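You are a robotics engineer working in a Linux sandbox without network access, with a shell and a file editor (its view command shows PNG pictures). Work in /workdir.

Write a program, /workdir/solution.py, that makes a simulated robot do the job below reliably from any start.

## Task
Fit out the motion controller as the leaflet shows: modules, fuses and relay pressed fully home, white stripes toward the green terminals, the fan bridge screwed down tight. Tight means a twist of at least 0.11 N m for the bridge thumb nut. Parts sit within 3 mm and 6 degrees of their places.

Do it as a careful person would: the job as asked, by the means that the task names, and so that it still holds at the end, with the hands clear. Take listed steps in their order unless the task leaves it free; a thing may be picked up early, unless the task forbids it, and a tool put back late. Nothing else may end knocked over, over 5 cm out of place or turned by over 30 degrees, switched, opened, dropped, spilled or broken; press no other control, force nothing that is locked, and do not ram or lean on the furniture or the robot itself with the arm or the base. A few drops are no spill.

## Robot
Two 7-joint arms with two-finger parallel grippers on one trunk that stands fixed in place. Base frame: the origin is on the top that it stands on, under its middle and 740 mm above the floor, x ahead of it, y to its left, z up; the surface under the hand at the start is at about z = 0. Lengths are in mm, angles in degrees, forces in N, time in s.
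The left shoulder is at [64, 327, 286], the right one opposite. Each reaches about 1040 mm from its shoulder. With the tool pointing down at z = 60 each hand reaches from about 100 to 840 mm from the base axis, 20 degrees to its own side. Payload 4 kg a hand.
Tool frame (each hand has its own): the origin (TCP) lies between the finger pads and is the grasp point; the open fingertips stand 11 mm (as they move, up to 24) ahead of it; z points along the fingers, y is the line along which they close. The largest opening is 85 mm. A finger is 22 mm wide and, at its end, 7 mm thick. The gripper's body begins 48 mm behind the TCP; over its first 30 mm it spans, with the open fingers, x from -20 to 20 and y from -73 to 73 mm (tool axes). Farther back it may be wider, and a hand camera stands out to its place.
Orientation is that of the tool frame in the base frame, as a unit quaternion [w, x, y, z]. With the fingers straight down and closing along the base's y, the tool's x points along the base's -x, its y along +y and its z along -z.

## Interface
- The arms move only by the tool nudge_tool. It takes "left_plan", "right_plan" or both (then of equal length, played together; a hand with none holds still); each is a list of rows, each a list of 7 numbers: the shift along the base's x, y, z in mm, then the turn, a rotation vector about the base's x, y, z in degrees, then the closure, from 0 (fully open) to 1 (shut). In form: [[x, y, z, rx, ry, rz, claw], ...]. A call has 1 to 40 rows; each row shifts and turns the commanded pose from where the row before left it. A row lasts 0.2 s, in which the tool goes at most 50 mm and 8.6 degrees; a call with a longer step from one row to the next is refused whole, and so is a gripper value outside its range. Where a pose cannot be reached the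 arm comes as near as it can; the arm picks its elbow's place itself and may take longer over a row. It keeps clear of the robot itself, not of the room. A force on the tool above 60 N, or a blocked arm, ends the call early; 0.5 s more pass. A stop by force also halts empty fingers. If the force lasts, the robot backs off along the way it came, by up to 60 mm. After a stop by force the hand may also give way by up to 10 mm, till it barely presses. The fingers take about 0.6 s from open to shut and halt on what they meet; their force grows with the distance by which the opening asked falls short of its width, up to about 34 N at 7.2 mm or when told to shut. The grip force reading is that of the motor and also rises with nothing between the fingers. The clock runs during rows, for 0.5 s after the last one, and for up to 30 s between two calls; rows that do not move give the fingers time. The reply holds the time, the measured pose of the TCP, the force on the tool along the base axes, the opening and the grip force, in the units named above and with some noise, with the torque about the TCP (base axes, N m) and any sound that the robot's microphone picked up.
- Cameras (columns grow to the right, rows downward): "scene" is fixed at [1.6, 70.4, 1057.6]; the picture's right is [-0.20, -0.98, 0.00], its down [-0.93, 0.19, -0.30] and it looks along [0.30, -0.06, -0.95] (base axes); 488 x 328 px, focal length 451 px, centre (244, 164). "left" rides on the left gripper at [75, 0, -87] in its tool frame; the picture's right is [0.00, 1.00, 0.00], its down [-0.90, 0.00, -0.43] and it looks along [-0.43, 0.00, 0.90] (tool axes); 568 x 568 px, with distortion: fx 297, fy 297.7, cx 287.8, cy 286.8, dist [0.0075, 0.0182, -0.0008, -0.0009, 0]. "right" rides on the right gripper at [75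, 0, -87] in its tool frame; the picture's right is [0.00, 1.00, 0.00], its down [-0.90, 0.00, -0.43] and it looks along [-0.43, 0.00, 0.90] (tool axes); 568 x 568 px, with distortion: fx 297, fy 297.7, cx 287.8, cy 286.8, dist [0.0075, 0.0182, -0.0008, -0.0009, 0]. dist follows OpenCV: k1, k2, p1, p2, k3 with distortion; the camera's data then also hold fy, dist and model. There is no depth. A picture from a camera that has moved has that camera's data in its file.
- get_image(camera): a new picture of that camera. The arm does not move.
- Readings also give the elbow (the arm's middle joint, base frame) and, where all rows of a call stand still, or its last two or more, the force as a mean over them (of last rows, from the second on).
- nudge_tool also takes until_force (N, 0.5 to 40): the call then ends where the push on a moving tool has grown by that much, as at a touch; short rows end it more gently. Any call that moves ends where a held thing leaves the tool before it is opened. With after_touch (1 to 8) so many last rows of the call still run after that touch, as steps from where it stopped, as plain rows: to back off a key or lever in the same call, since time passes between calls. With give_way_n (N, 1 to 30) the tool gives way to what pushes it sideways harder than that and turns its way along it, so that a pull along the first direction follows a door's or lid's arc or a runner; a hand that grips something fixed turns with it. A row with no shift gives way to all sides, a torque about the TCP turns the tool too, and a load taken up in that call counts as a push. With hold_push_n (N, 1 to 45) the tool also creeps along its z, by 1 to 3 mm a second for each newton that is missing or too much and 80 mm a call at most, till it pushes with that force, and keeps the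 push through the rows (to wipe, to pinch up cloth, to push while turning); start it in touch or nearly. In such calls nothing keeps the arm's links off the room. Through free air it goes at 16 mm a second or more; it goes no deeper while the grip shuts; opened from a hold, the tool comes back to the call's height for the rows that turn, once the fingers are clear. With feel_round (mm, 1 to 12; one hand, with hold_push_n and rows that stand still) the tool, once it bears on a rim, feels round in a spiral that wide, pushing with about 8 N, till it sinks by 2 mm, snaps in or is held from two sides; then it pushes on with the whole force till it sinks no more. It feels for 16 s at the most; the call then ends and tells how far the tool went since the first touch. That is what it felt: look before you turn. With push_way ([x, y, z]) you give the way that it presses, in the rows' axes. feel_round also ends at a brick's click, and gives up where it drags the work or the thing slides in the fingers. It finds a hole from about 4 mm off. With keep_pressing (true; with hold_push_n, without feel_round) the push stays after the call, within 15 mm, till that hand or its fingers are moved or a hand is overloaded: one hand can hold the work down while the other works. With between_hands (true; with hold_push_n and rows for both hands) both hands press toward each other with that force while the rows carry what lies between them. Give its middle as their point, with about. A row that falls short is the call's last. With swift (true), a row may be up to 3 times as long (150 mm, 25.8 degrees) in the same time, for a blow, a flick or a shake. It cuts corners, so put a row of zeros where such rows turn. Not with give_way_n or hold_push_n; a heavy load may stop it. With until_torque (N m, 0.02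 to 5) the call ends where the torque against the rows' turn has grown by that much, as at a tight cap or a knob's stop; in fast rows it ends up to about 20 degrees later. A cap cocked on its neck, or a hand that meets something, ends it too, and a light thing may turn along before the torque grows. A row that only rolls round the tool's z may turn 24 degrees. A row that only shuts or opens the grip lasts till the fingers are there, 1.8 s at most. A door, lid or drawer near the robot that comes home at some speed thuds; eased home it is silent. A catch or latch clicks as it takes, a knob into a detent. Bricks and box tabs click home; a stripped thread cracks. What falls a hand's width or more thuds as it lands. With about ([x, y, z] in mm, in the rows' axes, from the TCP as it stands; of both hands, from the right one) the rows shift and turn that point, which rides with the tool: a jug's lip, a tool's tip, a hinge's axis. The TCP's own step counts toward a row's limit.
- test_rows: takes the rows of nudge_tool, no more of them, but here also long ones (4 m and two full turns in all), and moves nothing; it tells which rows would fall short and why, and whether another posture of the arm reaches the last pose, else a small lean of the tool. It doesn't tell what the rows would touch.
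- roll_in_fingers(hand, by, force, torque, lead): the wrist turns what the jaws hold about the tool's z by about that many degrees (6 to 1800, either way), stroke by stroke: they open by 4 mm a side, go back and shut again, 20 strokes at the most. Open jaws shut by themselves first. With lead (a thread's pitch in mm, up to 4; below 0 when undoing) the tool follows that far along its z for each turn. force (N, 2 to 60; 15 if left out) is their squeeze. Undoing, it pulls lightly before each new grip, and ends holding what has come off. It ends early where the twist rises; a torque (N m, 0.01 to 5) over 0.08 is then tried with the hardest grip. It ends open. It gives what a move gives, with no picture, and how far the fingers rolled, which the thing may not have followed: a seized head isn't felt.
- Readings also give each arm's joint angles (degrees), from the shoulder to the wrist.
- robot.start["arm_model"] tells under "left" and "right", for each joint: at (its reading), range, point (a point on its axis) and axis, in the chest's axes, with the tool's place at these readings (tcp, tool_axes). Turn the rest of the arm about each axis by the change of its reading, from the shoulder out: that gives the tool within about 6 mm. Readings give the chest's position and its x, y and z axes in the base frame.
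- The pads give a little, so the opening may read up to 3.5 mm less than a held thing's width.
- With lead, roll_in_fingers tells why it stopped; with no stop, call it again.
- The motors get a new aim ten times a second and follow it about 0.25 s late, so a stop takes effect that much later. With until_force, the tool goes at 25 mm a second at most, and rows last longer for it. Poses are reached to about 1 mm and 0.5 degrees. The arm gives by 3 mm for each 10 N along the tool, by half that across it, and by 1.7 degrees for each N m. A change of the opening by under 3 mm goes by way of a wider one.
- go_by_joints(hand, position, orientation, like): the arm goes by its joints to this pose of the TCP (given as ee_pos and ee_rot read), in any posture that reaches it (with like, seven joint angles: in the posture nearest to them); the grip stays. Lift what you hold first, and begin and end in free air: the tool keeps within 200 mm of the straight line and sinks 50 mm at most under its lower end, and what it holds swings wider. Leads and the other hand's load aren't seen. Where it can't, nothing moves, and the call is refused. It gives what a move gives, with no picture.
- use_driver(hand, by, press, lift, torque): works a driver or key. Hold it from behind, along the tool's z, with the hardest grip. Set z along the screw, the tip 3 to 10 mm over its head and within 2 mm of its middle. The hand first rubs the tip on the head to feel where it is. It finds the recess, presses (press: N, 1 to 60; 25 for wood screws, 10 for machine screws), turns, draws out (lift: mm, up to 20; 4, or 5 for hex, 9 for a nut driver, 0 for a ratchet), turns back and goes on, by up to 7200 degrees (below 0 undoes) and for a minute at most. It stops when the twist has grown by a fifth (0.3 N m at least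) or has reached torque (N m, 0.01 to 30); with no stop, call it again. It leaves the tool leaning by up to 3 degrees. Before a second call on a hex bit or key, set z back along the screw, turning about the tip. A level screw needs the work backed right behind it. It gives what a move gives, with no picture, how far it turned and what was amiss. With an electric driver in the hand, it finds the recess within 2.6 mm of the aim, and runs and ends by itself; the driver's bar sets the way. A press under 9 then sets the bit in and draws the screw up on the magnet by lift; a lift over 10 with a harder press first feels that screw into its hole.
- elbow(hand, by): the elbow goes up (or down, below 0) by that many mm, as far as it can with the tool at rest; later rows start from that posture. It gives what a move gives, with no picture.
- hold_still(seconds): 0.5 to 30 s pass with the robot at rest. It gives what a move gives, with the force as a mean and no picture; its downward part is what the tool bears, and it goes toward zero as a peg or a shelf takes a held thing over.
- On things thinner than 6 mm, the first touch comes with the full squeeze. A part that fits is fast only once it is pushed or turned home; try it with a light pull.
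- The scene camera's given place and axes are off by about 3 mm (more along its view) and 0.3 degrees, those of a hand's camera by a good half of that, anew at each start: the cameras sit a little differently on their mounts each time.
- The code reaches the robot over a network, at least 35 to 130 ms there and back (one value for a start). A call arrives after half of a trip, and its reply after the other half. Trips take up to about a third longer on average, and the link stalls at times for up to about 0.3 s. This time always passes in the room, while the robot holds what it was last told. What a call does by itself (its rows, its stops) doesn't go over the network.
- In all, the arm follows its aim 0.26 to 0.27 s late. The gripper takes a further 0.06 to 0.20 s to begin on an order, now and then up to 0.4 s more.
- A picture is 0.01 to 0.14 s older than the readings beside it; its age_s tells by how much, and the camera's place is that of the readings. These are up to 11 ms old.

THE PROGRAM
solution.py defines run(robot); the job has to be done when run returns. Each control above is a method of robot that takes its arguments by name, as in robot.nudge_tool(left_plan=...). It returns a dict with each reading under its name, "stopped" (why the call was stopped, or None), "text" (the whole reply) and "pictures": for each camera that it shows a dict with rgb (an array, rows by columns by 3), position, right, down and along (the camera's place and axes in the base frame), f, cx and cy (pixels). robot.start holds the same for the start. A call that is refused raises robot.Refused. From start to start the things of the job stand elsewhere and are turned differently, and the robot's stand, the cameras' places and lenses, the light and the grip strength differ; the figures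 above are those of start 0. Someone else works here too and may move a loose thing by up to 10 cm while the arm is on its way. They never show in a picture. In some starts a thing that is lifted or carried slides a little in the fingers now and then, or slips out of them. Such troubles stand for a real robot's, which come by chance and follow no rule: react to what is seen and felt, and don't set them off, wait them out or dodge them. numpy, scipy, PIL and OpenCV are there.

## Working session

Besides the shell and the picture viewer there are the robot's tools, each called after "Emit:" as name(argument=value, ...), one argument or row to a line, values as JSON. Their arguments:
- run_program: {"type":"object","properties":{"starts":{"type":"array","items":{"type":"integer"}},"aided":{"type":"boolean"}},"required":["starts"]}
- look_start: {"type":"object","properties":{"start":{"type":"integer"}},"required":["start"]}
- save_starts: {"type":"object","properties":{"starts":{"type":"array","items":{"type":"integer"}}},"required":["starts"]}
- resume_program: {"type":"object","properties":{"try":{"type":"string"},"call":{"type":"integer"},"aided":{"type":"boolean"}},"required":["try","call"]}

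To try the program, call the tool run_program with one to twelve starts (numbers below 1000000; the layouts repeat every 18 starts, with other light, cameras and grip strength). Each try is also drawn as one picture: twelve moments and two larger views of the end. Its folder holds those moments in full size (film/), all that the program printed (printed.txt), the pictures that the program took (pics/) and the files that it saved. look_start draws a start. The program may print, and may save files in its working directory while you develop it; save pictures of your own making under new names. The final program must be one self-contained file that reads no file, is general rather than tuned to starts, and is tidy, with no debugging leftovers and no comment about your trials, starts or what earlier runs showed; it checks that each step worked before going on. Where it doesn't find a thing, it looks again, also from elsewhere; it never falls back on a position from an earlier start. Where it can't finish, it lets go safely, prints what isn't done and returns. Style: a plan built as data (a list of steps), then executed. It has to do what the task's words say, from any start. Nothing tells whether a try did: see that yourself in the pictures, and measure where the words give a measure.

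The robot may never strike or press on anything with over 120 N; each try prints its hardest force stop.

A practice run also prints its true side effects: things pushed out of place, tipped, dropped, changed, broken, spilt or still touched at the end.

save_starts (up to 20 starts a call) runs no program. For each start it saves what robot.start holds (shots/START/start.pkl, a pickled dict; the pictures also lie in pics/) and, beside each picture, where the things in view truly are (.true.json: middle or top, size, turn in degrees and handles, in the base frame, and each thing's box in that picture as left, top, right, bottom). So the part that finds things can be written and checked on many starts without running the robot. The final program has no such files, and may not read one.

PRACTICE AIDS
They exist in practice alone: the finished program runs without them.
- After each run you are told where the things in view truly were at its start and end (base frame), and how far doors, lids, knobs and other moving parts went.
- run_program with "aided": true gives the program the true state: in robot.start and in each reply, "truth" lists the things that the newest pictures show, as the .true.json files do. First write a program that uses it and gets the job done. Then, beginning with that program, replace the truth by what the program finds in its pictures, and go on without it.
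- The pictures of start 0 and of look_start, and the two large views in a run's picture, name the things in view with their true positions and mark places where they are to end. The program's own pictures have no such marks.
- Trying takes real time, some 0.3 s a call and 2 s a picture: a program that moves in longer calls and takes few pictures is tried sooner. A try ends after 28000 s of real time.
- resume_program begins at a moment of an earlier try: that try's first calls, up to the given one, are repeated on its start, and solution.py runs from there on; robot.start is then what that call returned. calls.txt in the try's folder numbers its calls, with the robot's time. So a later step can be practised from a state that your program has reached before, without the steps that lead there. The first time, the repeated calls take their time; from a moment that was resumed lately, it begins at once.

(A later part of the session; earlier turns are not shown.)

```bash
cd /workdir; cat src/c_shapes.py src/f_world.py
```

```text
# ---------------------------------------------------------------- shapes

WOOD = np.array([0.70, 0.55, 0.39])

# Usual colour beside WOOD, with the spreads of its saturation, hue and brightness (all logarithmic).
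PAINTS = {
    "red": ((0.44, 0.11, 0.08), 0.24, 0.08, 0.32), "purple": ((0.24, 0.12, 0.25), 0.22, 0.06, 0.34),
    "blue": ((0.24, 0.30, 0.43), 0.14, 0.03, 0.32), "navy": ((0.17, 0.22, 0.35), 0.16, 0.03, 0.36),
    "teal": ((0.16, 0.28, 0.25), 0.15, 0.03, 0.34), "yellow": ((0.76, 0.60, 0.22), 0.10, 0.035, 0.25),
    "brass": ((0.52, 0.34, 0.13), 0.13, 0.04, 0.32), "grey": ((0.48, 0.43, 0.37), 0.035, 0.015, 0.30),
    "white": ((0.66, 0.60, 0.52), 0.04, 0.03, 0.28), "metal": ((0.62, 0.55, 0.46), 0.06, 0.04, 0.33),
    "black": ((0.20, 0.17, 0.15), 0.055, 0.035, 0.38), "lime": ((0.31, 0.50, 0.28), 0.13, 0.04, 0.35),
    "green": ((0.18, 0.29, 0.17), 0.10, 0.035, 0.28), "print": ((0.42, 0.38, 0.33), 0.035, 0.015, 0.30),
    "hole": ((0.22, 0.14, 0.07), 0.30, 0.08, 0.60), "walnut": ((0.43, 0.31, 0.21), 0.03, 0.015, 0.17),
    "wood": (WOOD, 0.04, 0.015, 0.17), "shadow": ((0.46, 0.35, 0.23), 0.045, 0.02, 0.35),
}
PAINT_NAMES = list(PAINTS)
PAINT_COLOURS = np.array([paint[0] for paint in PAINTS.values()])


def block(paint, size_x, size_y, bottom, top, at=(0, 0)):
    return paint, np.array([(1, -1), (1, 1), (-1, 1), (-1, -1)]) * (size_x, size_y) / 2 + at, bottom, top


def rounded(paint, size_x, size_y, radius, bottom, top, at=(0, 0)):
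    around = np.radians(90 * np.arange(4)[:, None] + (0, 30, 60, 90))
    middles = np.array([(1, 1), (-1, 1), (-1, -1), (1, -1)])[:, None] * (size_x / 2 - radius, size_y / 2 - radius)
    return paint, (middles + radius * np.stack([np.cos(around), np.sin(around)], 2)).reshape(-1, 2) + at, bottom, top


def disc(paint, diameter, bottom, top, at=(0, 0), sides=16):
    around = (np.arange(sides) + 0.5) * 2 * np.pi / sides
    return paint, np.c_[np.cos(around), np.sin(around)] * diameter / (1 + np.cos(np.pi / sides)) + at, bottom, top


class Shape:
    """Convex solids (paint, outline, bottom, top), stacked along z."""

    def __init__(self, *solids):
        self.solids = solids
        corners, self.faces, normals, owners, shades = [], [], [], [], []
        for number, (paint, outline, bottom, top) in enumerate(solids):
            n, first = len(outline), len(corners)
            corners += [(*point, height) for height in (bottom, top) for point in outline]
            faces = [(first + n + np.arange(n), Z), (first + np.arange(n), -Z)]
            for i in range(n if top - bottom > 0.1 else 0):
                j = (i + 1) % n
                faces.append((first + np.array([i, j, n + j, n + i]), unit(np.cross((*(outline[j] - outline[i]), 0), Z))))
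            for face, normal in faces:
                self.faces.append(face)
                normals.append(normal)
                owners.append(number)
                shades.append((PAINT_NAMES.index(paint), bottom, top, *np.rint(normal * 1.4)))
        self.corners, self.normals, self.owners = np.array(corners, float), np.array(normals), np.array(owners)
        self.offsets = np.sum(self.normals * self.corners[[face[0] for face in self.faces]], 1)
        shades, self.shades = np.unique(shades, axis=0, return_inverse=True)
        self.paints = shades[:, 0].astype(int)
        self.levels = np.array([solid[2:] for solid in solids], float)
        self.middles = np.array([solid[1].mean(0) for solid in solids])
        self.low, self.high = self.corners.min(0), self.corners.max(0)
        self.centre, self.radius = (self.low + self.high) / 2, np.linalg.norm(self.high - self.low) / 2

    def draw(self, eye, pixels, size):
        """Number of the face (from 1) seen at each pixel, given the eye and the corners' pixels."""
        apart = np.maximum(self.levels[:, 0] - eye[2], eye[2] - self.levels[:, 1])
        order = np.lexsort((-np.linalg.norm(self.middles - eye[:2], axis=1), -apart))
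        facing = np.flatnonzero(self.normals @ eye > self.offsets)
        canvas, fixed = np.zeros(size, np.uint16), np.rint(np.clip(pixels, -2e4, 2e4) * 16).astype(np.int32)
        for face in facing[np.argsort(np.argsort(order)[self.owners[facing]], kind="stable")]:
            cv2.fillConvexPoly(canvas, fixed[self.faces[face]], int(face) + 1, 8, 4)
        return canvas

    def nearness(self, eye, rays, faces):
        """Inverse depth of the given faces along the rays; 0 where there is no face."""
        height = self.offsets - self.normals @ eye
        planes = np.vstack([np.zeros(3), self.normals / np.minimum(height, -1e-3)[:, None]])
        limit = 1 / max(np.linalg.norm(eye - self.centre) - self.radius, 10)
        return np.clip(np.sum(planes[faces] * rays, -1), 0, 1.5 * limit).astype(np.float32)


def pin_rows(pitch, count):
    return [block("metal", 0.64, 0.64, 0, 6, (side * pitch / 2, 2.54 * (k - (count - 1) / 2)))
            for side in (-1, 1) for k in range(count)]


def module_shape(paint, size, pitch, pins, *top):
    return Shape(*pin_rows(pitch, pins), block("black", pitch + 2.3, 2.54 * pins, 6, 8.5), block(paint, *size, 8.5, 10.1),
                 block("white", size[0], 3.1, 10.1, 10.3, (0, (size[1] - 3.1) / 2)), *top)


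def driver_shape(paint):
    fins = [block(paint, 1.3, 12.9, 13.5, 22.1, (2.7 * k, 0)) for k in range(-2, 3)]
    return module_shape(paint, (15.1, 20.6), 12.7, 8, block(paint, 12.1, 12.9, 10.3, 13.5), *fins)


def fuse_shape(paint):
    blades = [block("metal", 5.25, 0.8, 0, 6.5, (x, 0)) for x in (-4.63, 4.63)]
    return Shape(*blades, block(paint, 18.7, 4.7, 6.5, 17.6), block(paint, 19.1, 5.8, 17.6, 20.3))


RELAY = Shape(*[block("metal", 0.8, 6.3, 0, 7, (x, y)) for x in (-7, 7) for y in (-5.2, 5.2)], block("grey", 23.8, 23.8, 7, 30.2),
              block("print", 15.5, 3.4, 30.2, 30.25, (0, 2.65)), block("print", 9.2, 3.4, 30.2, 30.25, (0, -2.65)))
RELAY_CUBE = (0, 0, 18.6)
PROCESSOR = module_shape("navy", (25.3, 50.4), 22.86, 18, block("metal", 17, 24, 10.3, 19, (0, 1)),
                         block("metal", 8.2, 6.3, 10.3, 13.3, (0, -22)))
RADIO = module_shape("teal", (22.5, 24.8), 20.32, 8, block("metal", 17, 14, 10.3, 19.1))
SPACER = Shape(disc("hole", 5.7, -0.05, 0), disc("brass", 12, 0, 29.9), disc("hole", 5.7, 29.9, 29.95))
NUT = Shape(disc("hole", 5.4, -0.1, -0.05), disc("brass", 9, -0.05, 0.1), disc("blue", 13, 0.1, 4.4), disc("blue", 21.2, 4.4, 15.9),
            disc("brass", 8.9, 15.9, 15.95), disc("hole", 5.5, 15.95, 16))
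BRIDGE = Shape(rounded("white", 204, 43.8, 9, 0, 4), *[rounded("walnut", 29.5, 19.6, 3, 4, 4.05, (x, 0)) for x in (-55, 55)],
               *[disc("hole", 5.6, 4, 4.05, (x, 0)) for x in (-92, 92)], rounded("black", 40.6, 40.6, 4, 4.05, 14.9),
               disc("black", 37, 14.9, 14.95), disc("white", 14.2, 14.95, 15))

BOARD_TOP, SOCKET_TOP, STUD_TOP, STUD_X, STUD_Y = 11.6, 20.1, 58.0, 92.0, 28.0
AXES_X = (-64, -32, 0, 32, 64)
SOCKETS = {  # middle and size
    **{f"axis {k + 1}": ((x, 28), (18.6, 23.9)) for k, x in enumerate(AXES_X)},
    "15 A": ((-78, -14), (19.5, 6)), "20 A": ((-78, -46), (19.5, 6)), "relay": ((-36, -32), (20, 21)),
    "processor": ((14, -32), (28.6, 48.7)), "radio": ((66, -32), (25.8, 23.5)),
}
TERMINALS = [Shape(block("lime", 22, 10, BOARD_TOP, 21.6, (x, 58)),
                   *[disc("white", 3.4, 21.6, 21.7, (x + 5 * k, 58), 8) for k in (-1.5, -0.5, 0.5, 1.5)]) for x in AXES_X]
COLOUR_BARS = [Shape(block("white", 18.3, 3.7, 12.1, 12.15, (x, 8.3)), block("purple", 16.6, 2.2, 12.15, 12.2, (x, 8.3))) for x in AXES_X]
SOCKET_SHAPES = {name: Shape(block("black", *size, BOARD_TOP, SOCKET_TOP, at)) for name, (at, size) in SOCKETS.items()}
MARKS = TERMINALS + COLOUR_BARS + list(SOCKET_SHAPES.values())
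STUDS = Shape(*[disc("metal", 5, BOARD_TOP, STUD_TOP, (x, STUD_Y), 8) for x in (-STUD_X, STUD_X)])
BOARD = Shape(block("black", 204, 136, 0, 10), block("green", 200, 132, 10, BOARD_TOP),
              *[solid for shape in TERMINALS + list(SOCKET_SHAPES.values()) for solid in shape.solids])
HOLDERS = (((-34, 58), 48.7, 28.6), ((47, 58), 25.8, 23.5), ((-75.5, 0), 20, 21), ((-30, -3.5), 6, 19.5), ((21, -3.5), 19.5, 6),
           ((72.5, -4), 23.9, 18.6), *[((x, -61.5), 18.6, 23.9) for x in (-72, -24, 24.3, 72.4)])
MODULE_TRAY = Shape(block("walnut", 200, 190, 0, 8), *[block("black", *size, 8, 16.5, at) for at, *size in HOLDERS])
FAN_TRAY = Shape(block("walnut", 170, 220, 0, 8), *[block("wood", 50, 8, 8, 16, (39, y)) for y in (-74, 74)],
                 *[disc("wood", 4, 8, 20, (-45, y), 8) for y in (24, 77)])


def hand_shape(opening):
    boxes = finger_boxes(opening) + [BODY_BOXES[0]]
    return Shape(*[block("black", *np.subtract(high, low)[:2], low[2], high[2], np.add(low, high)[:2] / 2) for low, high in boxes])


def sphere(count):
    heights, around = 1 - (2 * np.arange(count) + 1) / count, np.pi * (3 - 5 ** 0.5) * np.arange(count)
    return np.c_[np.sqrt(1 - heights ** 2)[:, None] * np.c_[np.cos(around), np.sin(around)], heights]


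@dataclass(eq=False)
class Kind:
    """A sort of thing."""

    name: str
    shape: Shape
    paint: str  # the one that gives it away
    symmetry: int = 1  # the number of turns about z in which it looks alike
    tips: float = None  # height of the fingertips on it when it is fitted; any grasp will do if there is none
    reversible: bool = False  # the same at both ends
    flat: bool = False

    SIGHTS, SAMPLES = sphere(260), 160

    @cached_property
    def looks(self):
        """For each line of sight: points spread over what is seen, their paints, and the area seen."""
        shape, size, looks = self.shape, 96, []
        distance, scale = 200 + shape.radius, 44 / shape.radius
        for sight in self.SIGHTS:
            axes = turn(swing(Z, -sight))[:3, :3]
            eye = shape.centre + distance * sight
            corners = (shape.corners - eye) @ axes
            faces = shape.draw(eye, corners[:, :2] / corners[:, 2:] * distance * scale + size / 2, (size, size)).ravel()
            seen = np.argsort(faces, kind="stable")[np.sum(faces == 0):]
            chosen = seen[((np.arange(self.SAMPLES) + 0.5) * len(seen) / self.SAMPLES).astype(int)]
            rays = np.c_[(np.c_[chosen % size, chosen // size] - size / 2) / (distance * scale), np.ones(len(chosen))] @ axes.T
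            depth = np.clip(1 / (shape.nearness(eye, rays, faces[chosen]) + 1e-9), 200, distance + shape.radius)
            points = np.clip(eye + rays * depth[:, None], shape.low, shape.high) - shape.centre
            looks.append((points.astype(np.float32), shape.paints[shape.shades[faces[chosen] - 1]], len(seen) / scale ** 2))
        return [np.array(column) for column in zip(*looks)]

    @cached_property
    def balance_point(self):
        bulk = [cv2.contourArea(np.float32(outline)) * (top - bottom) for _, outline, bottom, top in self.shape.solids]
        return np.average(np.c_[self.shape.middles, self.shape.levels.mean(1)], 0, bulk)

    def steadiness(self, T):
        """The lean at which it would tip over from that pose on a level top."""
        points = carry(T, self.shape.corners) - carry(T, self.balance_point)
        height = -points[:, 2].min()
        feet = cv2.convexHull(np.float32(points[points[:, 2] < 0.12 - height, :2]))
        return np.degrees(np.arctan2(cv2.pointPolygonTest(feet, (0, 0), True), height))

    @cached_property
    def rests(self):
        """The poses in which it lies still on the table, the upright one first."""
        rests = []
        for down in [] if self.flat else sorted(ConvexHull(self.shape.corners).equations[:, :3], key=lambda down: down[2]):
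            T = self.plain(turn(swing(down + 1e-6 * X, -Z)))
            fresh = all(angle(twin[2, :3], rest[2, :3]) > 10 for twin in self.twins(T) for rest in rests)
            if fresh and self.steadiness(T) > 2.5:
                rests.append(self.stood(T, np.zeros(3)))
        return rests or [np.eye(4)]

    def stood(self, T, place):
        """The pose shifted so that its middle is over the place and its lowest corner at the place's height."""
        return shift(*place - np.append(carry(T, self.shape.centre)[:2], carry(T, self.shape.corners)[:, 2].min())) @ T

    def flipped(self, T, axis):
        return T @ turned_about(np.eye(4), self.shape.centre, 180 * axis)

    def plain(self, T):
        """The same pose, but with the right end up and, for a round thing, spun till its x is level."""
        T = self.flipped(T, X) if self.reversible and T[2, 2] < 0 else T
        return T @ turn(Z, -np.degrees(np.arctan2(T[2, 0], T[2, 1]))) if self.symmetry == ROUND else T

    def settled(self, T, level):
        """The pose on that level, upright or at rest, that is nearest to this one."""
        T = self.plain(T)
        ups = [Z] + [twin[2, :3] for rest in self.rests for twin in self.twins(rest)]
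        up = T[:3, :3] @ min(ups, key=lambda up: angle(up, T[2, :3]))
        return self.stood(turn(swing(up, Z)) @ T, np.append(carry(T, self.shape.centre)[:2], level))

    def twins(self, T):
        return [T @ turn(Z, 360 * k / self.symmetry) for k in range(self.symmetry)]


ROUND = 12
KINDS = {kind.name: kind for kind in (
    Kind("controller", BOARD, "green", flat=True),
    Kind("module tray", MODULE_TRAY, "walnut", flat=True),
    Kind("fan tray", FAN_TRAY, "walnut", flat=True),
    Kind("red driver", driver_shape("red"), "red", tips=12),
    Kind("purple driver", driver_shape("purple"), "purple", tips=12),
    Kind("relay", RELAY, "grey", tips=16),
    Kind("yellow fuse", fuse_shape("yellow"), "yellow", 2),
    Kind("blue fuse", fuse_shape("blue"), "blue", 2),
    Kind("radio", RADIO, "teal", tips=11.6),
    Kind("processor", PROCESSOR, "navy", tips=11.6),
    Kind("spacer", SPACER, "brass", ROUND, tips=17, reversible=True),
    Kind("fan bridge", BRIDGE, "white", 2, tips=5.8),
    Kind("thumb nut", NUT, "blue", ROUND, tips=6))}


# ---------------------------------------------------------------- what stands where

WALL_X = 680
ROBOT_BODY = Shape(block("black", 110, 90, 0, 1100, (5, 0)), *[disc("black", 130, 0, 420, (60, y)) for y in (-330, 330)])


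@dataclass(eq=False)
class Thing:
    kind: Kind
    pose: np.ndarray
    driven: bool = False  # felt or heard to go home
    fitted: bool = False  # seen to be home as well
    mishaps: int = 0  # since it was last put down as planned
    misses: list = field(default_factory=list)  # (hand, tool pose) at the ends of legs that came to nothing

    @property
    def centre(self):
        return carry(self.pose, self.kind.shape.centre)


class World:
    """The things that have been found, and the table under them."""

    def __init__(self, table=None):
        self.things, self.table = [], table

    @property
    def board(self):
        return self.things[0] if self.things else None

    @property
    def loose(self):
        return [thing for thing in self.things if not thing.kind.flat and not thing.fitted]

    def shapes(self, but=None):
        return [(thing.kind.shape, thing.pose) for thing in self.things if thing is not but]

    def blockers(self, but):
        """What may stand between a camera and that thing."""
        return [(thing.kind.shape, thing.pose) for thing in self.things if not (thing is but or thing.kind.flat)] + self.on_board()[:1]

    def beside(self, thing):
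        return [other for other in self.loose if other is not thing and other.kind.shape.radius < 50
                and np.linalg.norm(other.centre - thing.centre) < 55]

    def take_in(self, views, names):
        """Adds those of the named things that the views show and that aren't known yet."""
        known = [thing.kind.name for thing in self.things]
        wanted = [KINDS[name] for name in dict.fromkeys(names) for _ in range(names.count(name) - known.count(name))]
        for match in find(views, wanted, self.shapes(), self.chance()) if wanted else []:
            kind, T = match.kind, match.pose
            if kind.flat:
                T = locate_flat(views, kind, T, [(thing.kind.shape, thing.pose) for thing in self.loose])
            elif kind.shape.radius > 50:
                best = [evidence.view for evidence in evidence_round(views, kind, match.centre, [], 3)]
                T = refine(best, [kind.shape], T, softens=(6, 5, 5, 4, 4, 3, 3, 2, 1))
            self.add(Thing(kind, T))

    def add(self, thing):
        self.things.append(thing)
        self.table.explain(thing.kind.shape, thing.pose)

    def on_board(self):
        return [(STUDS, self.board.pose)] + [(thing.kind.shape, thing.pose) for thing in self.things if thing.fitted]

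    def move_board(self, T):
        change = T @ inv(self.board.pose)
        for thing in self.things:
            if thing.fitted or thing is self.board:
                thing.pose = change @ thing.pose

    def chance(self):
        """How likely each place on the table is to hold something that belongs to the job."""
        if self.board is None:
            return self.table.top * (GRID[..., 0] < 500)
        near = np.clip((750 - np.linalg.norm(GRID - self.board.centre, axis=2)) / 300, 0.05, 1)
        return near * self.table.top * np.where(self.table.bulky, 0 if self.furnished else 0.25, 1)

    @property
    def furnished(self):
        return sum(thing.kind.flat for thing in self.things) == 3

    def ground(self, below=np.inf):
        """What parts may lie on, as far as it ends below that height."""
        relief = Relief()
        for thing in self.things:
            if thing.kind.flat or (thing.fitted and np.isinf(below)):
                relief.add(thing.kind.shape, thing.pose, below)
        return relief

    def relief(self, but=None):
        relief = Relief()
        if self.table:
            step = int(GRID_STEP)
            heights = self.table.heights().repeat(step, 0).repeat(step, 1)
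            row, col = (GRID[0, 0, :2] - Relief.CORNER).astype(int) - 1
            relief.heights[row:row + heights.shape[0], col:col + heights.shape[1]] = heights
        relief.heights[WALL_X - Relief.CORNER[0]:] = 2000
        for shape, T in [(ROBOT_BODY, np.eye(4))] + self.shapes(but) + (self.on_board() if self.board else []):
            relief.add(shape, T)
        return relief

    def free_spots(self, thing, count=6):
        """Bare places with room round them where the thing may be put down, the handiest first."""
        bare = self.table.top & ~morph(self.table.covered, cv2.MORPH_OPEN, 12) & (self.relief(thing).grown(2).under(GRID) == 0)
        room = cv2.distanceTransform(np.pad(bare, 1).astype(np.uint8), cv2.DIST_L2, 5)[1:-1, 1:-1] * GRID_STEP
        way = np.linalg.norm(GRID - thing.centre, axis=2) + np.linalg.norm(GRID - self.board.centre, axis=2)
        worth = np.minimum(room, 100) - 0.06 * way - 0.25 * np.maximum(np.abs(GRID[..., 0] - 350) - 70, 0)
        worth[room < thing.kind.shape.radius + 16] = -np.inf
        spots = []
        while len(spots) < count and np.isfinite(worth.max()):
            spots.append(GRID[np.unravel_index(worth.argmax(), worth.shape)])
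            worth[np.linalg.norm(GRID - spots[-1], axis=2) < 70] = -np.inf
        return spots
```

```bash
cd /workdir; cat src/g_routes.py src/h_hands.py
```

```text
# ---------------------------------------------------------------- grasps, and routes from where a part lies to its seat

PAD_HALF_WIDTH, STEEPEST, HOVER, LIFT = 11, 68, 90, 40


def surface(shape, step=0.8):
    """Points on the four-cornered faces of a shape, with their normals and the areas that they stand for."""
    points, normals, areas = [], [], []
    for face, normal in zip(shape.faces, shape.normals):
        if len(face) == 4:
            sides = shape.corners[face[[1, 3]]] - shape.corners[face[0]]
            lengths = np.linalg.norm(sides, axis=1)
            shares = np.array(list(itertools.product(*[(np.arange(n) + 0.5) / n for n in np.ceil(lengths / step)])))
            points += list(shape.corners[face[0]] + shares @ sides)
            normals += [normal] * len(shares)
            areas += [lengths.prod() / len(shares)] * len(shares)
    return np.array(points), np.array(normals), np.array(areas)


class Grasps:
    """Ways to pinch a kind of thing, the best first: tool poses in its frame. Those of a family have the same axes."""

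    def __init__(self, kind, from_above):
        shape, rows = kind.shape, []
        points, normals, areas = surface(shape)
        lines = [(turn(Z, 90), 0)] + [(turn(Z, 0), 3)] * (kind.symmetry != ROUND) + [(turn(X, 90), 10)] * (kind.tips is None)
        for family, ((line, extra), lean) in enumerate(itertools.product(lines, (0,) if from_above else range(0, 360, 10))):
            axes = (line @ turn(Y, lean) @ DOWN)[:3, :3]
            faces = np.abs(normals @ axes[:, 1]) > 0.3
            across, aside, deep = ((points[faces] - shape.centre) @ axes).T
            depths = np.arange(deep.min() + 3, min(deep.max() + 2, deep.min() + 30))
            depths = np.array([shape.centre[2] - kind.tips]) if from_above else depths
            for offset in (0,) if from_above else range(-15, 16, 3):
                margins = np.minimum(PAD_HALF_WIDTH - np.abs(across - offset), depths[:, None] - deep)
                halves = np.max(np.abs(aside) * (margins > -1.2), 1)
                patches = np.minimum(*[((margins > 0.5) & (side * aside > halves[:, None] - 0.35)) @ areas[faces] for side in (-1, 1)])
                for depth, half, patch in zip(depths, halves, patches):
                    span = 2 * (half if from_above else np.abs(aside).max())
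                    if patch > 3.5 and span < FULL_OPENING - 8:
                        tool = pose(shape.centre, axes) @ shift(offset, 0, depth - tip_reach(2 * half))
                        cost = extra + 70 / np.sqrt(patch) + 0.02 * offset ** 2
                        rows += [(cost, 2 * family + k, tool * (sign, sign, 1, 1), 2 * half, span) for k, sign in enumerate((1, -1))]
        rows.sort(key=lambda row: row[0])
        self.costs, self.families, self.tools, self.widths, self.spans = (np.array(column) for column in zip(*rows))
        self.reaches = np.array([tip_reach(width) for width in self.widths])

    def fingertips(self, chosen, play):
        """Points on what the ends of the fingers sweep as they close from that far off the part, in the tool frame."""
        across, out, back = np.array([(x, y, z) for x in np.linspace(-1, 1, 7) for y in np.linspace(0, 1, 4)
                                      for z in (0, 6, 12) if z == 0 or abs(x) == 1]).T
        inner, outer = self.widths[chosen, None] / 2, self.spans[chosen, None] / 2 + play + 7.5
        finger = np.broadcast_arrays(across * PAD_HALF_WIDTH, inner + out * (outer - inner), self.reaches[chosen, None] - back)
        return np.concatenate([np.stack(finger, 2) * (1, side, 1) for side in (-1, 1)], 1)


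grasps_for = cache(Grasps)


def raised(T, height):
    """A tool pose taken up by so much, square to the line along which the fingers close."""
    return shift(*height * unit(Z - T[:3, 1] * T[2, 1])) @ T


@dataclass(eq=False)
class Leg:
    """One hand carries a part from its start to a target."""

    cost: float
    hand: "Hand"
    start: np.ndarray
    target: np.ndarray
    grasp: np.ndarray  # the tool's pose in the part's frame
    widths: tuple  # the least and the most that the fingers may read when they hold it
    opening: float
    last: bool = False  # the target is the part's seat

    @cached_property
    def courses(self):
        """(Cost, tool poses) from over the start on: gliding to the target either way round or, at a price, not at all."""
        pick, place = self.start @ self.grasp, self.target @ self.grasp
        lines = [arc(raised(pick, LIFT), raised(place, LIFT), long_way) for long_way in (False, True)]
        ahead = [(0.05 * len(line), [*every(9, line), place]) for line in lines] + [(120, [])]
        return [(cost, [raised(pick, HOVER), pick, *poses]) for cost, poses in ahead]

    @cached_property
    def whole_cost(self):
        return self.cost + 0.5 * min(cost + self.hand.strain(course) for cost, course in self.courses)


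def best_legs(legs, count):
    """The cheapest legs, with the way from start to target counted in."""
    legs = sorted((leg for leg in legs if np.isfinite(leg.cost)), key=lambda leg: leg.cost)
    return sorted(legs[:2 * count + 2], key=lambda leg: leg.whole_cost)[:count]


class Router:
    """Plans how a part gets to its seat: at once, or by way of being put down in handier poses."""

    def __init__(self, world, hands, thing, seat):
        self.hands, self.thing, self.kind, self.seat = hands, thing, thing.kind, seat
        self.relief, self.spots, self.strains = world.relief(thing), world.free_spots(thing), {}
        self.room = self.play = None

    def first_leg(self, numbers_of_stops):
        """Tries routes with wide margins first, then with narrow ones; failing these, only gets the part into the open."""
        for way, margin in itertools.product((numbers_of_stops, (None,)), (2, 1)):
            self.room, self.play = Room(self.relief, margin), 2 * margin
            for stops in way:
                leg = self.fetch() if stops is None else self.route(self.thing.pose, stops)
                if leg:
                    return leg
        return None

    def fetch(self):
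        """A leg to a free spot with any pinch from above that fits, however the part turns between the fingers."""
        T, pinches = self.thing.pose, []
        points, middle = carry(T, self.kind.shape.corners), carry(T, self.kind.balance_point)
        low, high = points[:, 2].min(), points[:, 2].max()
        levels = np.arange(low + 0.8, high - 2, max(1, (high - low) / 5))
        for yaw, lean, offset, level in itertools.product(range(0, 360, 15), (0, -15, 15), (0, -5, 5, -10, 10), levels):
            frame = shift(*middle[:2], level) @ turn(Z, yaw) @ turn(Y, lean) @ DOWN
            sides = carry(inv(frame), points)[:, 1]
            width = np.ptp(sides)
            tool = frame @ shift(offset, sides.min() + width / 2, -tip_reach(width))
            if width < FULL_OPENING - 10 and np.isfinite(self.room.cost(tool, width)):
                cost = self.room.cost(tool, width + 2 * self.play) + abs(offset) + 0.15 * abs(lean) + width + 2 * level
                pinches += [(cost, tool, width)] * bool(np.isfinite(cost))
        legs = [Leg(cost + self.strain(hand, tool), hand, T, T, inv(T) @ tool, (1, width + 2.5), width + 2 * self.play)
                for cost, tool, width in sorted(pinches, key=lambda pinch: pinch[0])[:80] for hand in self.hands]
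        for leg in sorted((leg for leg in legs if np.isfinite(leg.cost)), key=lambda leg: leg.cost)[:10]:
            ends = []
            for spot, yaw in itertools.product(self.spots, (0, 45, -45, 90, -90)):
                target = self.kind.stood(turn(Z, yaw) @ T, spot)
                cost = self.room.cost(target @ leg.grasp, leg.opening) + self.strain(leg.hand, target @ leg.grasp)
                ends += [replace(leg, target=target, cost=cost + len(ends))] * bool(cost < 50)
            if ends:
                return best_legs(ends, 1)[0]
        return None

    def route(self, T, stops):
        """The first leg, with the cost of all, of a route with so many stops on the table."""
        grasps = grasps_for(self.kind, stops == 0 and self.kind.tips is not None)
        starts = self.kind.twins(T)
        picks = np.array([self.costs(grasps, start, 0.4, np.ones(len(grasps.costs), bool)) for start in starts])
        cheapest = picks.min(0) + grasps.costs

        def legs_to(target, extra=0):
            costs = cheapest + self.costs(grasps, target, 0.4 if stops else 2, np.isfinite(cheapest).any(0)) + extra
            return [Leg(costs[h, k], self.hands[h], starts[picks[:, h, k].argmin()], target, grasps.tools[k],
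                        (max(grasps.widths[k] - 4.5, 0.7), grasps.widths[k] + 2.5), grasps.spans[k] + 2 * self.play, stops == 0)
                    for h, k in enumerate(costs.argmin(1))]

        if np.isinf(cheapest).all():
            return None
        if stops == 0:
            legs = [leg for target in self.kind.twins(self.seat) for leg in legs_to(target)]
        else:
            legs = self.legs_with_stop(legs_to, stops)
        return next(iter(best_legs(legs, 1)), None)

    def legs_with_stop(self, legs_to, stops):
        legs, fair = [], 80 * (stops + 1)
        for spot in self.spots:
            places = [shift(*spot) @ turn(Z, yaw) for yaw in range(0, 360, 30)]
            rests = {leg: place @ rest for rest, release, extra in self.releases(stops) for place in places
                     for leg in legs_to(place @ release, extra)}
            for leg in best_legs(rests, 10 if stops == 1 else 2):
                onward = self.route(rests[leg], stops - 1)
                if onward:
                    legs.append(replace(leg, cost=leg.cost + onward.whole_cost))
            if any(leg.whole_cost < fair for leg in best_legs(legs, 1)):
                break
            fair += 15
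        return legs

    def releases(self, stops):
        """Rests from which the seat may be reached in time, poses from which the part drops into them, and their cost."""
        for rest in self.kind.rests:
            tilt, steadiness = angle(rest[:3, 2], Z), self.kind.steadiness(rest)
            if rest is self.kind.rests[0] or (steadiness > 10 and tilt < 115 * (stops - 1)):
                yield rest, rest, 100 / steadiness
                for axis in (X, -X, Y, -Y) if tilt < 1 and steadiness > 25 else ():
                    yield rest, self.kind.stood(turn(axis, 12) @ rest, np.zeros(3)), 15

    def costs(self, grasps, T, margin, among):
        """For each hand and grasp, the cost of holding the part at that pose; infinite where it can't be done."""
        costs = np.full((len(self.hands), len(among)), np.inf)
        chosen = np.flatnonzero(among & (grasps.tools[:, :3, 2] @ T[2, :3] < -np.cos(np.radians(STEEPEST))))
        tools = T @ grasps.tools[chosen]
        tips = grasps.fingertips(chosen, self.play) @ tools[:, :3, :3].transpose(0, 2, 1) + tools[:, None, :3, 3]
        chosen = chosen[self.room.tight.clearance(tips) > margin] if len(chosen) else chosen
        for family in np.unique(grasps.families[chosen]):
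            members = chosen[grasps.families[chosen] == family]
            tool = T @ grasps.tools[members[0]]
            cost = self.room.cost(tool, grasps.spans[members[0]] + 2 * self.play) + 0.15 * angle(tool[:3, 2], -Z)
            if np.isfinite(cost):
                costs[:, members] = [[cost + self.strain(hand, tool)] for hand in self.hands]
        return costs

    def strain(self, hand, tool):
        key = hand.name, np.rint(tool[:3] * (10, 10, 10, 0.1)).astype(int).tobytes()
        if key not in self.strains:
            missed = sum(other is hand and np.all(np.less(gap(tool, T), (15, 15))) for other, T in self.thing.misses)
            self.strains[key] = hand.strain([raised(tool, HOVER), tool]) + 25 * missed + 3 * hand.parked
        return self.strains[key]


# ---------------------------------------------------------------- the hands

STILL, MOST_ROWS = [0.0] * 6, 40
RANDOM = np.random.default_rng(0)


class Hand:
    """One arm with its gripper and camera: its latest readings and its moves."""

    def __init__(self, robot, name):
        self.robot, self.name, self.side = robot, name, 1 if name == "left" else -1
        self.arm = Arm(robot.start["arm_model"][name], robot.start["chest position"])
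        self.camera = Camera(robot.start["pictures"][name])
        self.claw, self.parked, self.snapped, self.stopped, self.text = 0.0, False, False, None, ""
        self.park = np.array([300, 560 * self.side, 320])
        self.read(robot.start)
        self.aim = self.tool

    def read(self, reply):
        w, *xyz = reply[self.name + "_ee_rot"]
        self.tool = pose(reply[self.name + "_ee_pos"], Rotation.from_quat([*xyz, w]).as_matrix())
        self.joints, self.width = np.array(reply[self.name + "_joint angles"]), reply[self.name + "_width"]

    def call(self, control, aim=None, may_stop=False, **arguments):
        """Gives an order after which the tool is to be at aim, or wherever it comes to."""
        reply = control(**{name: value for name, value in arguments.items() if value is not None})
        self.read(reply)
        self.stopped, self.text = reply["stopped"], reply["text"]
        self.snapped |= "snap" in self.text
        self.aim = self.tool if self.stopped or aim is None else aim
        if self.stopped and "left the tool" in self.stopped:
            raise Failed("it slipped out of the fingers")
        if self.stopped and not may_stop:
            raise Failed(self.stopped)

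    def plan(self, rows):
        return {self.name + "_plan": [[*map(float, row), self.claw] for row in rows]}

    def nudge(self, rows, aim=None, **options):
        self.call(self.robot.nudge_tool, aim, any(options.values()), **self.plan(rows), **options)

    def rows_through(self, poses, step, twist=8.4):
        """Rows that take the tool straight from pose to pose, none of them longer than the step and the twist."""
        rows = []
        for start, end in zip([self.aim, *poses], poses):
            row = np.r_[end[:3, 3] - start[:3, 3], rotvec(end[:3, :3] @ start[:3, :3].T)]
            count = int(max(np.linalg.norm(row[:3]) / step, np.linalg.norm(row[3:]) / twist)) + 1
            rows += [row / count] * count
        return rows

    def move(self, *poses, step=48, touch=None):
        """Goes straight through the poses, by so much a row. With touch, it ends where it meets that force."""
        rows = self.rows_through(poses, step)
        for first in range(0, len(rows), MOST_ROWS - 1):
            self.nudge(rows[first:first + MOST_ROWS - 1] + [STILL], poses[-1], until_force=touch)
            if self.stopped:
                break

    def in_reach(self, poses):
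        """Whether the robot could take the tool straight through the poses."""
        try:
            return "fall short" not in self.robot.test_rows(**self.plan(self.rows_through(poses, 2000, 180)))["text"]
        except self.robot.Refused:
            return False

    def set_opening(self, opening):
        """Takes effect with the next rows."""
        self.claw = float(np.clip(1 - opening / FULL_OPENING, 0, 1))

    def grip(self, opening):
        self.set_opening(opening)
        self.nudge([STILL], self.aim)

    def push_down(self, force, rows=(STILL,) * 7, feel=None):
        """Pushes straight down during the rows; with feel, it feels round so widely for a hole."""
        self.nudge(rows, hold_push_n=force, push_way=[0, 0, -1], feel_round=feel)

    def roll(self, degrees, lead, torque):
        """Screws what is between the fingers onward and leaves them open. Tells whether the twist has reached the torque."""
        self.call(self.robot.roll_in_fingers, may_stop=True, hand=self.name, by=degrees, lead=lead, force=15, torque=torque)
        self.set_opening(self.width)
        return "torque asked for" in self.text

    def look(self):
        rgb = self.robot.get_image(camera=self.name)["pictures"][self.name]["rgb"]
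        return View(self.camera, rgb, self.tool).behind([(hand_shape(self.width), self.tool)])

    def strain(self, course):
        """The least strain of a course; infinite if it comes near to where the other hand is parked."""
        ends = carry(course[-1], [(0, 0, 0), (0, 0, -self.arm.hand)])
        other = self.park * (1, -1, 1) + [(0, 0, 0), (0, 0, self.arm.hand)]
        return self.arm.course(course)[1].min() if np.linalg.norm(ends[:, None] - other, axis=2).min() > 260 else np.inf

    def clear_between(self, start, end, room, load):
        """Whether the hand stays clear of things, and near to the straight line, as its joints turn from start to end."""
        path = [self.arm.forward(joints)[0] for joints in np.linspace(start, end, 20)]
        places = np.array(path)[:, :3, 3]
        stray = np.linalg.norm(places[:, None] - np.linspace(places[0], places[-1]), axis=2).min(1).max()
        if stray > 190 or places[:, 2].min() < places[[0, -1], 2].min() - 45:
            return False
        least = min(20, room.headroom(path[0], load) - 3, room.headroom(path[-1], load) - 3)
        return all(room.headroom(T, load) > least for T in path)

    def turn_joints(self, T, posture):
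        """Goes to a pose by the joints; tells whether the robot took the order."""
        x, y, z, w = Rotation.from_matrix(T[:3, :3]).as_quat()
        try:
            self.call(self.robot.go_by_joints, T, hand=self.name, position=T[:3, 3].tolist(), orientation=[w, x, y, z],
                      like=posture.tolist())
        except self.robot.Refused:
            return False
        return True

    def swing(self, course, room, load, posture):
        """Goes to the start of a course by the joints, if that way is clear."""
        lack = 45 - room.headroom(self.aim, load)
        if lack > 3:
            self.move(shift(z=min(lack, 100)) @ self.aim)
        return self.clear_between(self.joints, posture, room, load) and self.turn_joints(course[0], posture)

    def glide(self, course, room, load, long_way):
        """Goes to the start of a course on a straight line, low over what is in between, if all of it is in reach."""
        line = arc(self.aim, course[0], long_way)
        lifts = room.lifts(line, load)
        path = [shift(z=lift) @ T for lift, T in zip(lifts, line)]
        if lifts.max() > 200 or not self.in_reach([path[0], *every(9, path), *course]):
            return False
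        self.move(path[0], *every(3, path), course[0])
        if self.claw == 1 and np.all(np.less(gap(self.tool, course[0]), (5, 3))):
            return True
        return self.turn_joints(course[0], self.joints) or np.all(np.less(gap(self.tool, course[0]), (3, 2)))

    def detour(self, postures, room, load):
        """Goes to some posture from which the way to one of these is clear."""
        for spread in np.linspace(0.3, 1.5, 50):
            for posture in postures:
                via = (self.joints + posture) / 2 + RANDOM.normal(0, spread, 7) * (20, 20, 10, 20, 10, 10, 10)
                T = self.arm.forward(via)[0]
                fit = np.all(np.abs(via) < self.arm.limits[:, 1] - 10) and 50 < room.headroom(T, load) < 250 and self.strain([T]) < 60
                if fit and all(self.clear_between(*ends, room, load) for ends in ((self.joints, via), (via, posture))):
                    if self.turn_joints(T, via):
                        return

    def ways(self, courses):
        """(Cost, course, posture) for swings and (cost, course, long way) for glides. A load is rather glided than swung."""
        swings, glides = [], []
        for cost, course in courses:
            postures, strains = self.arm.course(course)
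            costs = cost + strains + 0.15 * np.abs(postures - self.joints).max(1) + (200 if self.claw == 1 else 15)
            swings += [(costs[k], course, postures[k]) for k in np.argsort(costs)[:10] if np.isfinite(costs[k])]
            for long_way in (False, True) if np.isfinite(strains).any() else ():
                line = arc(self.aim, course[0], long_way)
                joints, on_the_way = self.arm.follow(self.joints[None], every(9, line))
                strain = 0.2 * on_the_way + self.arm.follow(joints, course)[1]
                glides.append((cost + min(strain.item(), 150) + 0.15 * len(line), course, long_way))
        return sorted(swings, key=lambda way: way[0])[:30], sorted(glides, key=lambda way: way[0])[:4]

    def travel(self, courses, room, load=NO_LOAD):
        """Goes to the start of the best of the (cost, poses), in a posture that suits all its poses. Returns these."""
        self.parked = False
        for _ in range(3):
            swings, glides = self.ways(courses)
            ways = [(way, self.swing) for way in swings] + [(way, self.glide) for way in glides]
            for (_, course, manner), go in sorted(ways, key=lambda way: way[0][0]):
                if go(course, room, load, manner):
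                    return course
            self.detour([posture for _, _, posture in swings[:8:2]], room, load)
        raise Failed("the arm found no way there")
```

```bash
cd /workdir; cat src/i_looking.py src/j_handling.py
```

```text
# ---------------------------------------------------------------- getting about and looking

LOOKOUTS = ((380, 430, 70), (380, 230, 70), (360, 0, 70), (300, -100, -10), (290, 120, -30), (330, 420, -70))  # x, y, yaw
BOARD_SIGHTS = ((80, 25), (170, -10), (-90, 5), (0, -15))  # yaw and lean of the tool
CLOSE_SIGHTS = np.array([(25, 70, 70), (25, -70, 70), (-45, 0, 65), (-75, 0, 85)])  # where the part is in the tool frame


class Scout:
    """The two hands, of which one works while the other is parked, and what they have seen."""

    def __init__(self, robot):
        self.hands, self.world = [Hand(robot, name) for name in HANDS], World()
        self.surveys, self.driver_colours = 0, None

    def park(self, hand):
        if not hand.parked:
            with contextlib.suppress(Failed):
                courses = [(0, [shift(*hand.park) @ turn(Z, yaw) @ DOWN]) for yaw in range(0, 360, 30)]
                hand.travel(courses, Room(self.world.relief()))
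                hand.parked = True

    def go(self, hand, courses):
        """Parks the other hand, opens this one and takes it to the start of the best of the (cost, poses). Returns these."""
        self.park(self.hands[hand is self.hands[0]])
        if hand.claw:
            hand.grip(FULL_OPENING)
        return hand.travel(courses, Room(self.world.relief()))

    def look_from(self, hand, choices):
        """A view for each list of (cost, poses) that the hand can get to."""
        views = []
        for courses in choices:
            with contextlib.suppress(Failed):
                self.go(hand, courses)
                views.append(hand.look())
        return views

    def overview(self, hand):
        """Views of the hand's side of the table, each time from somewhat different places."""
        choices = []
        for lookout in LOOKOUTS:
            x, y, yaw = lookout + RANDOM.uniform(-30, 30, 3) * (self.surveys > 0)
            choices.append([(abs(more), [shift(x, hand.side * y, 240) @ turn(Z, hand.side * yaw + more) @ DOWN]) for more in (0, 25, -25)])
        views = self.look_from(hand, choices)
        if views and not self.surveys:
            hand.camera.balance([view.rgb for view in views])
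        return views

    def board_views(self, hand):
        middle = shift(*self.world.board.pose[:2, 3], 20)
        room, choices = Room(self.world.relief()), []
        for yaw, lean in BOARD_SIGHTS:
            courses = []
            for more, other in itertools.product(range(-60, 61, 20), (lean, 0, -lean)):
                T = middle @ turn(Z, hand.side * yaw + more) @ turn(Y, other) @ DOWN @ shift(-35, 0, -105)
                lack = max(25 - room.headroom(T), 0)
                courses.append((abs(more) + 3 * abs(other - lean) + lack, [shift(z=lack) @ T]))
            choices.append(courses)
        return [view.behind(self.world.on_board()) for view in self.look_from(hand, choices)]

    def survey(self, parts):
        """Looks the table over with both hands, and finds the board, the trays and those of the parts that aren't fitted."""
        views = [view for hand in self.hands for view in self.overview(hand)]
        self.surveys += 1
        old, world = self.world, World(Table(views))
        world.take_in(views, ["controller"])
        if world.board is None:
            raise Failed("the controller is not to be seen")
        for thing in old.things:
            if thing.fitted:
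                world.add(replace(thing, pose=world.board.pose @ inv(old.board.pose) @ thing.pose))
        for name in ("module tray", "fan bridge", "fan tray"):
            world.take_in(views, [name])
        self.world = world
        near = [view for hand in self.hands[::-1] for view in self.board_views(hand)]
        if self.driver_colours is None:
            world.move_board(calibrate(near, MARKS, world.board.pose))
            judge_blur(near, TERMINALS[::2], world.board.pose)
            self.driver_colours = [bar_colour(near, bar, world.board.pose) for bar in COLOUR_BARS]
        else:
            world.move_board(refine(near, MARKS, world.board.pose, FLAT, softens=(3, 2, 2, 1.2, 0.6, 0.6)))
        world.take_in(views + near, parts(self.driver_colours))
        for tray in world.things[1:]:
            if tray.kind.flat:
                tray.pose = locate_flat(views, tray.kind, tray.pose, [(thing.kind.shape, thing.pose) for thing in world.loose])

    def viewpoints(self, hand, thing, distance):
        """The (cost, tool pose) from which a hand can look at a part; after a mishap, chance has a say in the costs."""
        room, points = Room(self.world.relief()), []
        for sight, lean, yaw in itertools.product(CLOSE_SIGHTS * distance, (0, 20, -20), range(0, 360, 30)):
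            T = shift(*thing.centre) @ turn(Z, yaw) @ turn(Y, lean) @ DOWN @ shift(*-sight)
            lack = max(22 - room.headroom(T), 0)
            cost = abs(lean) + 0.7 * lack + 0.3 * sight[2] + RANDOM.uniform(0, 20) * bool(thing.mishaps)
            if lack < 200:
                points.append((cost + hand.strain([shift(z=lack) @ T]), shift(z=lack) @ T))
        return sorted(points, key=lambda point: point[0])

    def views_of(self, thing, distance):
        """Views from three sides of where a part should be, by the hand that gets there more easily."""
        points, views = {hand: self.viewpoints(hand, thing, distance) for hand in self.hands}, []
        hand = min(self.hands, key=lambda hand: np.mean([min(cost, 200) for cost, _ in points[hand][:12]] or 200) + 12 * hand.parked)

        def sameness(T):
            line = (T @ MOUNT)[:3, 3] - thing.centre
            return sum(3 * max(42 - angle(line, view.eye[:3, 3] - thing.centre), 0) for view in views)

        for _ in range(3):
            self.go(hand, sorted(((cost + sameness(T), [T]) for cost, T in points[hand]), key=lambda course: course[0])[:16])
            views.append(hand.look())
        return views

    def relocate(self, views, thing):
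        """Corrects a part's pose; tells whether the views show it."""
        world = self.world
        views = [view.behind(world.blockers(thing)) for view in views]
        T = locate(views, thing.kind, thing.pose, world.shapes(thing), world.ground(), world.ground(BOARD_TOP + 1))
        thing.pose = thing.pose if T is None else T
        return T is not None

    def inspect(self, thing):
        """Finds the exact pose of a part, and of those beside it. If it isn't there, it looks round from higher up."""
        world, close = self.world, 1.8 if thing.kind.shape.radius > 50 else 1
        for _ in range(3):
            views = self.views_of(thing, close)
            if self.relocate(views, thing):
                for other in world.beside(thing):
                    self.relocate(views, other)
                return
            thing.mishaps += 1
            views += self.views_of(thing, 2.3)
            nearby = find(views, [thing.kind], world.shapes(thing), world.chance())
            if not nearby:
                break
            thing.pose = nearby[0].pose
        raise Lost("it is not where it was")

    def seen_at(self, view, thing, T, spread):
        """The pose of a thing that should be at T, or None if the view doesn't show it there."""
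        kind = thing.kind
        view = view.behind(self.world.on_board() if kind.flat else self.world.blockers(thing))
        T = refine([view], MARKS if kind.flat else [kind.shape], T, spread, softens=(2, 1.2, 1.2, 0.6, 0.6))
        evidences = evidence_round([view], kind, carry(T, kind.shape.centre), [] if kind.flat else self.world.shapes(thing))
        return T if evidences and present(evidences, kind, T) else None

    def follow_board(self, view):
        """Keeps up with small shifts of the board."""
        board = self.world.board
        T = self.seen_at(view, board, board.pose, (0.7, 0.7, 0.001, 0.001, 0.001, 0.4))
        if T is None or np.any(np.greater(gap(T, board.pose), (4, 2))):
            raise Lost("the board is not where it was")
        self.world.move_board(T)


# ---------------------------------------------------------------- handling parts

@dataclass
class Hold:
    """A part in a hand."""

    thing: Thing
    leg: Leg
    inside: np.ndarray  # the part's pose in the tool frame

    @property
    def hand(self):
        return self.leg.hand

    @property
    def pose(self):
        return self.hand.tool @ self.inside

    @property
    def firm(self):
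        return self.hand.claw == 1 and self.leg.widths[0] < self.hand.width < self.leg.widths[1]

    def tool_for(self, T):
        return T @ inv(self.inside)

    def above(self, T):
        return self.pose[2, 3] - T[2, 3]

    def lower(self, T, touch):
        """Goes straight down till the part touches, at the latest somewhat under the height of T."""
        self.hand.move(shift(z=-self.above(T) - 0.45 * touch) @ self.hand.aim, step=3, touch=touch)


def press(hold, seat):
    """Presses a module, relay or fuse into its socket. One that is in it already may have snapped before."""
    hand, fresh = hold.hand, hold.above(seat) > 2
    hand.snapped = False
    hold.lower(seat, 12)
    if not hand.snapped and hold.above(seat) > 3:
        hand.push_down(18, feel=3)
    if hold.above(seat) < 4:
        hand.push_down(14, [STILL] * 4)
    if not hand.snapped and hold.above(seat) < 4:
        hand.push_down(28)
    if not hand.snapped and (fresh or hold.above(seat) > 1):
        raise Failed("it did not snap into its socket")


def slide(hold, seat, short=0):
    """Slides a part down its studs to so far short of its seat, feeling round wherever it catches."""
    for _ in range(4):
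        hold.lower(seat, 4)
        if hold.above(seat) < short + 1.3:
            return
        hold.hand.push_down(9, feel=3)
    raise Failed("it did not slide down")


def screw(hold, seat):
    """Puts a thumb nut on its thread and turns it tight."""
    slide(hold, seat, THREAD_LENGTH + 1)
    if not any(hold.hand.roll(1300, THREAD_PITCH, NUT_TORQUE) for _ in range(3)):
        raise Failed("it did not get tight")


class Fitter(Scout):
    """Picks parts up, turns them over where need be, and brings them home."""

    def pick(self, thing, leg):
        """Shuts a hand on a part, after a last look."""
        hand, tool = leg.hand, leg.start @ leg.grasp
        self.go(hand, leg.courses)
        start = self.seen_at(hand.look(), thing, leg.start, (0.5, 0.5, 0.001, 0.001, 0.001, 1.5))
        if start is None or np.any(np.greater(gap(start, leg.start), (2.5, 8))):
            raise Failed("it is not where it was")
        tool = start @ leg.grasp
        hand.grip(leg.opening)
        hand.move(raised(tool, 35))
        try:
            hand.move(tool, step=4, touch=4)
            if gap(hand.tool, tool)[0] > (2 if hand.stopped else 4):
                raise Failed("the fingers met something" if hand.stopped else "the arm fell short of it")
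            hand.grip(0)
            hold = Hold(thing, replace(leg, start=start), inv(hand.tool) @ start)
            hold.inside = shift(y=-(hold.inside @ leg.grasp)[1, 3]) @ hold.inside
            if not hold.firm:
                raise Failed(f"the fingers shut to {hand.width:.0f} mm, which doesn't fit the part")
        except Failed:
            self.withdraw(leg)
            raise
        return hold

    def withdraw(self, leg):
        leg.hand.grip(leg.opening)
        leg.hand.move(raised(leg.hand.aim, 65), step=15)

    def bring(self, hold, T, height):
        """Lifts the part and takes it to that height over a pose."""
        hand, tool = hold.hand, hold.tool_for(T)
        hold.thing.driven = False
        hand.move(raised(hand.aim, 10), step=5, touch=5)
        if hand.stopped:
            raise Failed("it is stuck")
        hand.move(raised(hand.aim, LIFT - 10), step=15)
        shape = hold.thing.kind.shape
        load = carry(hold.inside, box_points(shape.low, shape.high, 10))
        hand.travel([(0, [raised(tool, max(height, LIFT)), tool])], Room(self.world.relief(hold.thing)), load)
        if not hold.firm:
            raise Failed("it slipped out of the fingers")
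        if height < LIFT:
            hand.move(raised(tool, height), step=5, touch=5)
        if hand.stopped and gap(hand.tool, tool)[0] > 7:
            raise Failed("something is in the way")

    def look_in_hand(self, hold):
        """Corrects the part's pose in the hand, freely if it is seen to have slid. Returns the view."""
        hand, shape = hold.hand, hold.thing.kind.shape
        view, spreads = hand.look(), ((0.4, 0.3, 0.3, 0.4, 0.6, 0.6), (0.4, 0.3, 4, 0.6, 1.5, 0.8))
        poses = [refine([view], [shape], hold.pose, spread, hand.tool, strict=True) for spread in spreads]
        hold.inside = inv(hand.tool) @ poses[np.argmin(mismatches([view], shape, poses) + (0, 0.12))]
        return view.behind([(shape, hold.pose)])

    def put_down(self, hold, T):
        self.bring(hold, T, 8)
        hold.hand.move(raised(hold.tool_for(T), -3), step=3, touch=2.5)

    def line_up(self, hold, step):
        """Takes the part to just over its socket or studs. Returns its seat."""
        board, hand, height = self.world.board, hold.hand, step.entry - step.seat
        local = inv(board.pose) @ hold.leg.target
        self.bring(hold, hold.leg.target, height + 12)
        self.follow_board(self.look_in_hand(hold))
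        tool = hold.tool_for(board.pose @ local)
        if np.any(np.greater(gap(tool, board.pose @ local @ hold.leg.grasp), (6, 14))):
            raise Failed("it has slid too far in the fingers")
        hand.move(shift(z=height + 4) @ tool)
        return board.pose @ local

    def carry_out(self, thing, leg, step):
        """One leg of the part's route. After a mishap the part goes back where it lay, unless it is in its place."""
        hold = self.pick(thing, leg)
        try:
            if leg.last:
                step.means(hold, leg.target if step.entered(self.world.board, thing.pose) else self.line_up(hold, step))
                thing.driven = True
            else:
                self.put_down(hold, leg.target)
                thing.mishaps = 0
        except Failed:
            if hold.firm and not step.entered(self.world.board, hold.pose):
                with contextlib.suppress(Failed):
                    self.put_down(hold, hold.leg.start)
            raise
        finally:
            thing.pose = hold.pose
            if not step.entered(self.world.board, hold.pose):
                thing.pose = thing.kind.settled(hold.pose, float(self.world.ground().under(thing.centre)))
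            self.withdraw(leg)

    def check(self, hand, thing, step):
        """Looks whether the part that the hand has just left is home."""
        hand.grip(FULL_OPENING)
        view, board = hand.look(), self.world.board
        self.follow_board(view.behind([(thing.kind.shape, thing.pose)]))
        seat = min(thing.kind.twins(step.seat_on(board)), key=lambda T: gap(T, thing.pose)[1])
        T = self.seen_at(view, thing, seat, (0.15, 0.15, 3, 1, 1, 1))
        if T is None or not step.home(board, T):
            raise Failed("it is not seen to be home")
        thing.pose, thing.fitted = seat, True

    def choose(self, step):
        """The part for a step: one that is in its place already, else the one that promises least trouble."""
        board = self.world.board
        things = [thing for thing in self.world.loose if thing.kind.name == step.part]
        if not things:
            raise Lost("it is not to be seen")
        return min(things, key=lambda thing: np.linalg.norm(thing.centre - step.seat_on(board)[:3, 3]) + 60 * thing.mishaps
                   + 2 * angle(thing.kind.plain(thing.pose)[:3, 2], Z) - 1000 * step.entered(board, thing.pose))

    def next_leg(self, thing, step):
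        """The part to move next, and how: the one for the step or, if no hand can get at it, one beside it."""
        world, kind = self.world, thing.kind
        tilts = np.array([angle(T[:3, 2], Z) for T in (np.eye(4), *kind.rests)]) - angle(thing.pose[:3, 2], Z)
        if step.entered(world.board, thing.pose):
            stops = (0,)
        elif np.abs(tilts).min() < 4 or kind.shape.radius > 50:
            stops = (0, 1, 2, 3) if thing.mishaps < 4 else ()
        else:
            stops = (1, 0, 2, 3) if thing.mishaps < 4 else ()
        for part in (thing, *world.beside(thing)):
            leg = Router(world, self.hands, part, step.seat_on(world.board)).first_leg(stops if part is thing else ())
            if leg:
                return part, leg
        thing.mishaps += 1
        raise Failed("no hand can get hold of it where it lies")

    def advance(self, step):
        """Takes a part one leg further. Tells whether the step is done."""
        thing, board = self.choose(step), self.world.board
        self.inspect(thing)
        if thing.driven and step.home(board, thing.pose):
            thing.pose, thing.fitted = step.seat_on(board), True
            return True
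        thing, leg = self.next_leg(thing, step)
        try:
            self.carry_out(thing, leg, step)
        except Failed:
            thing.mishaps += 1
            thing.misses += [(leg.hand, T @ leg.grasp) for T in (leg.start, leg.target)]
            raise
        if leg.last:
            self.check(leg.hand, thing, step)
        return leg.last
```

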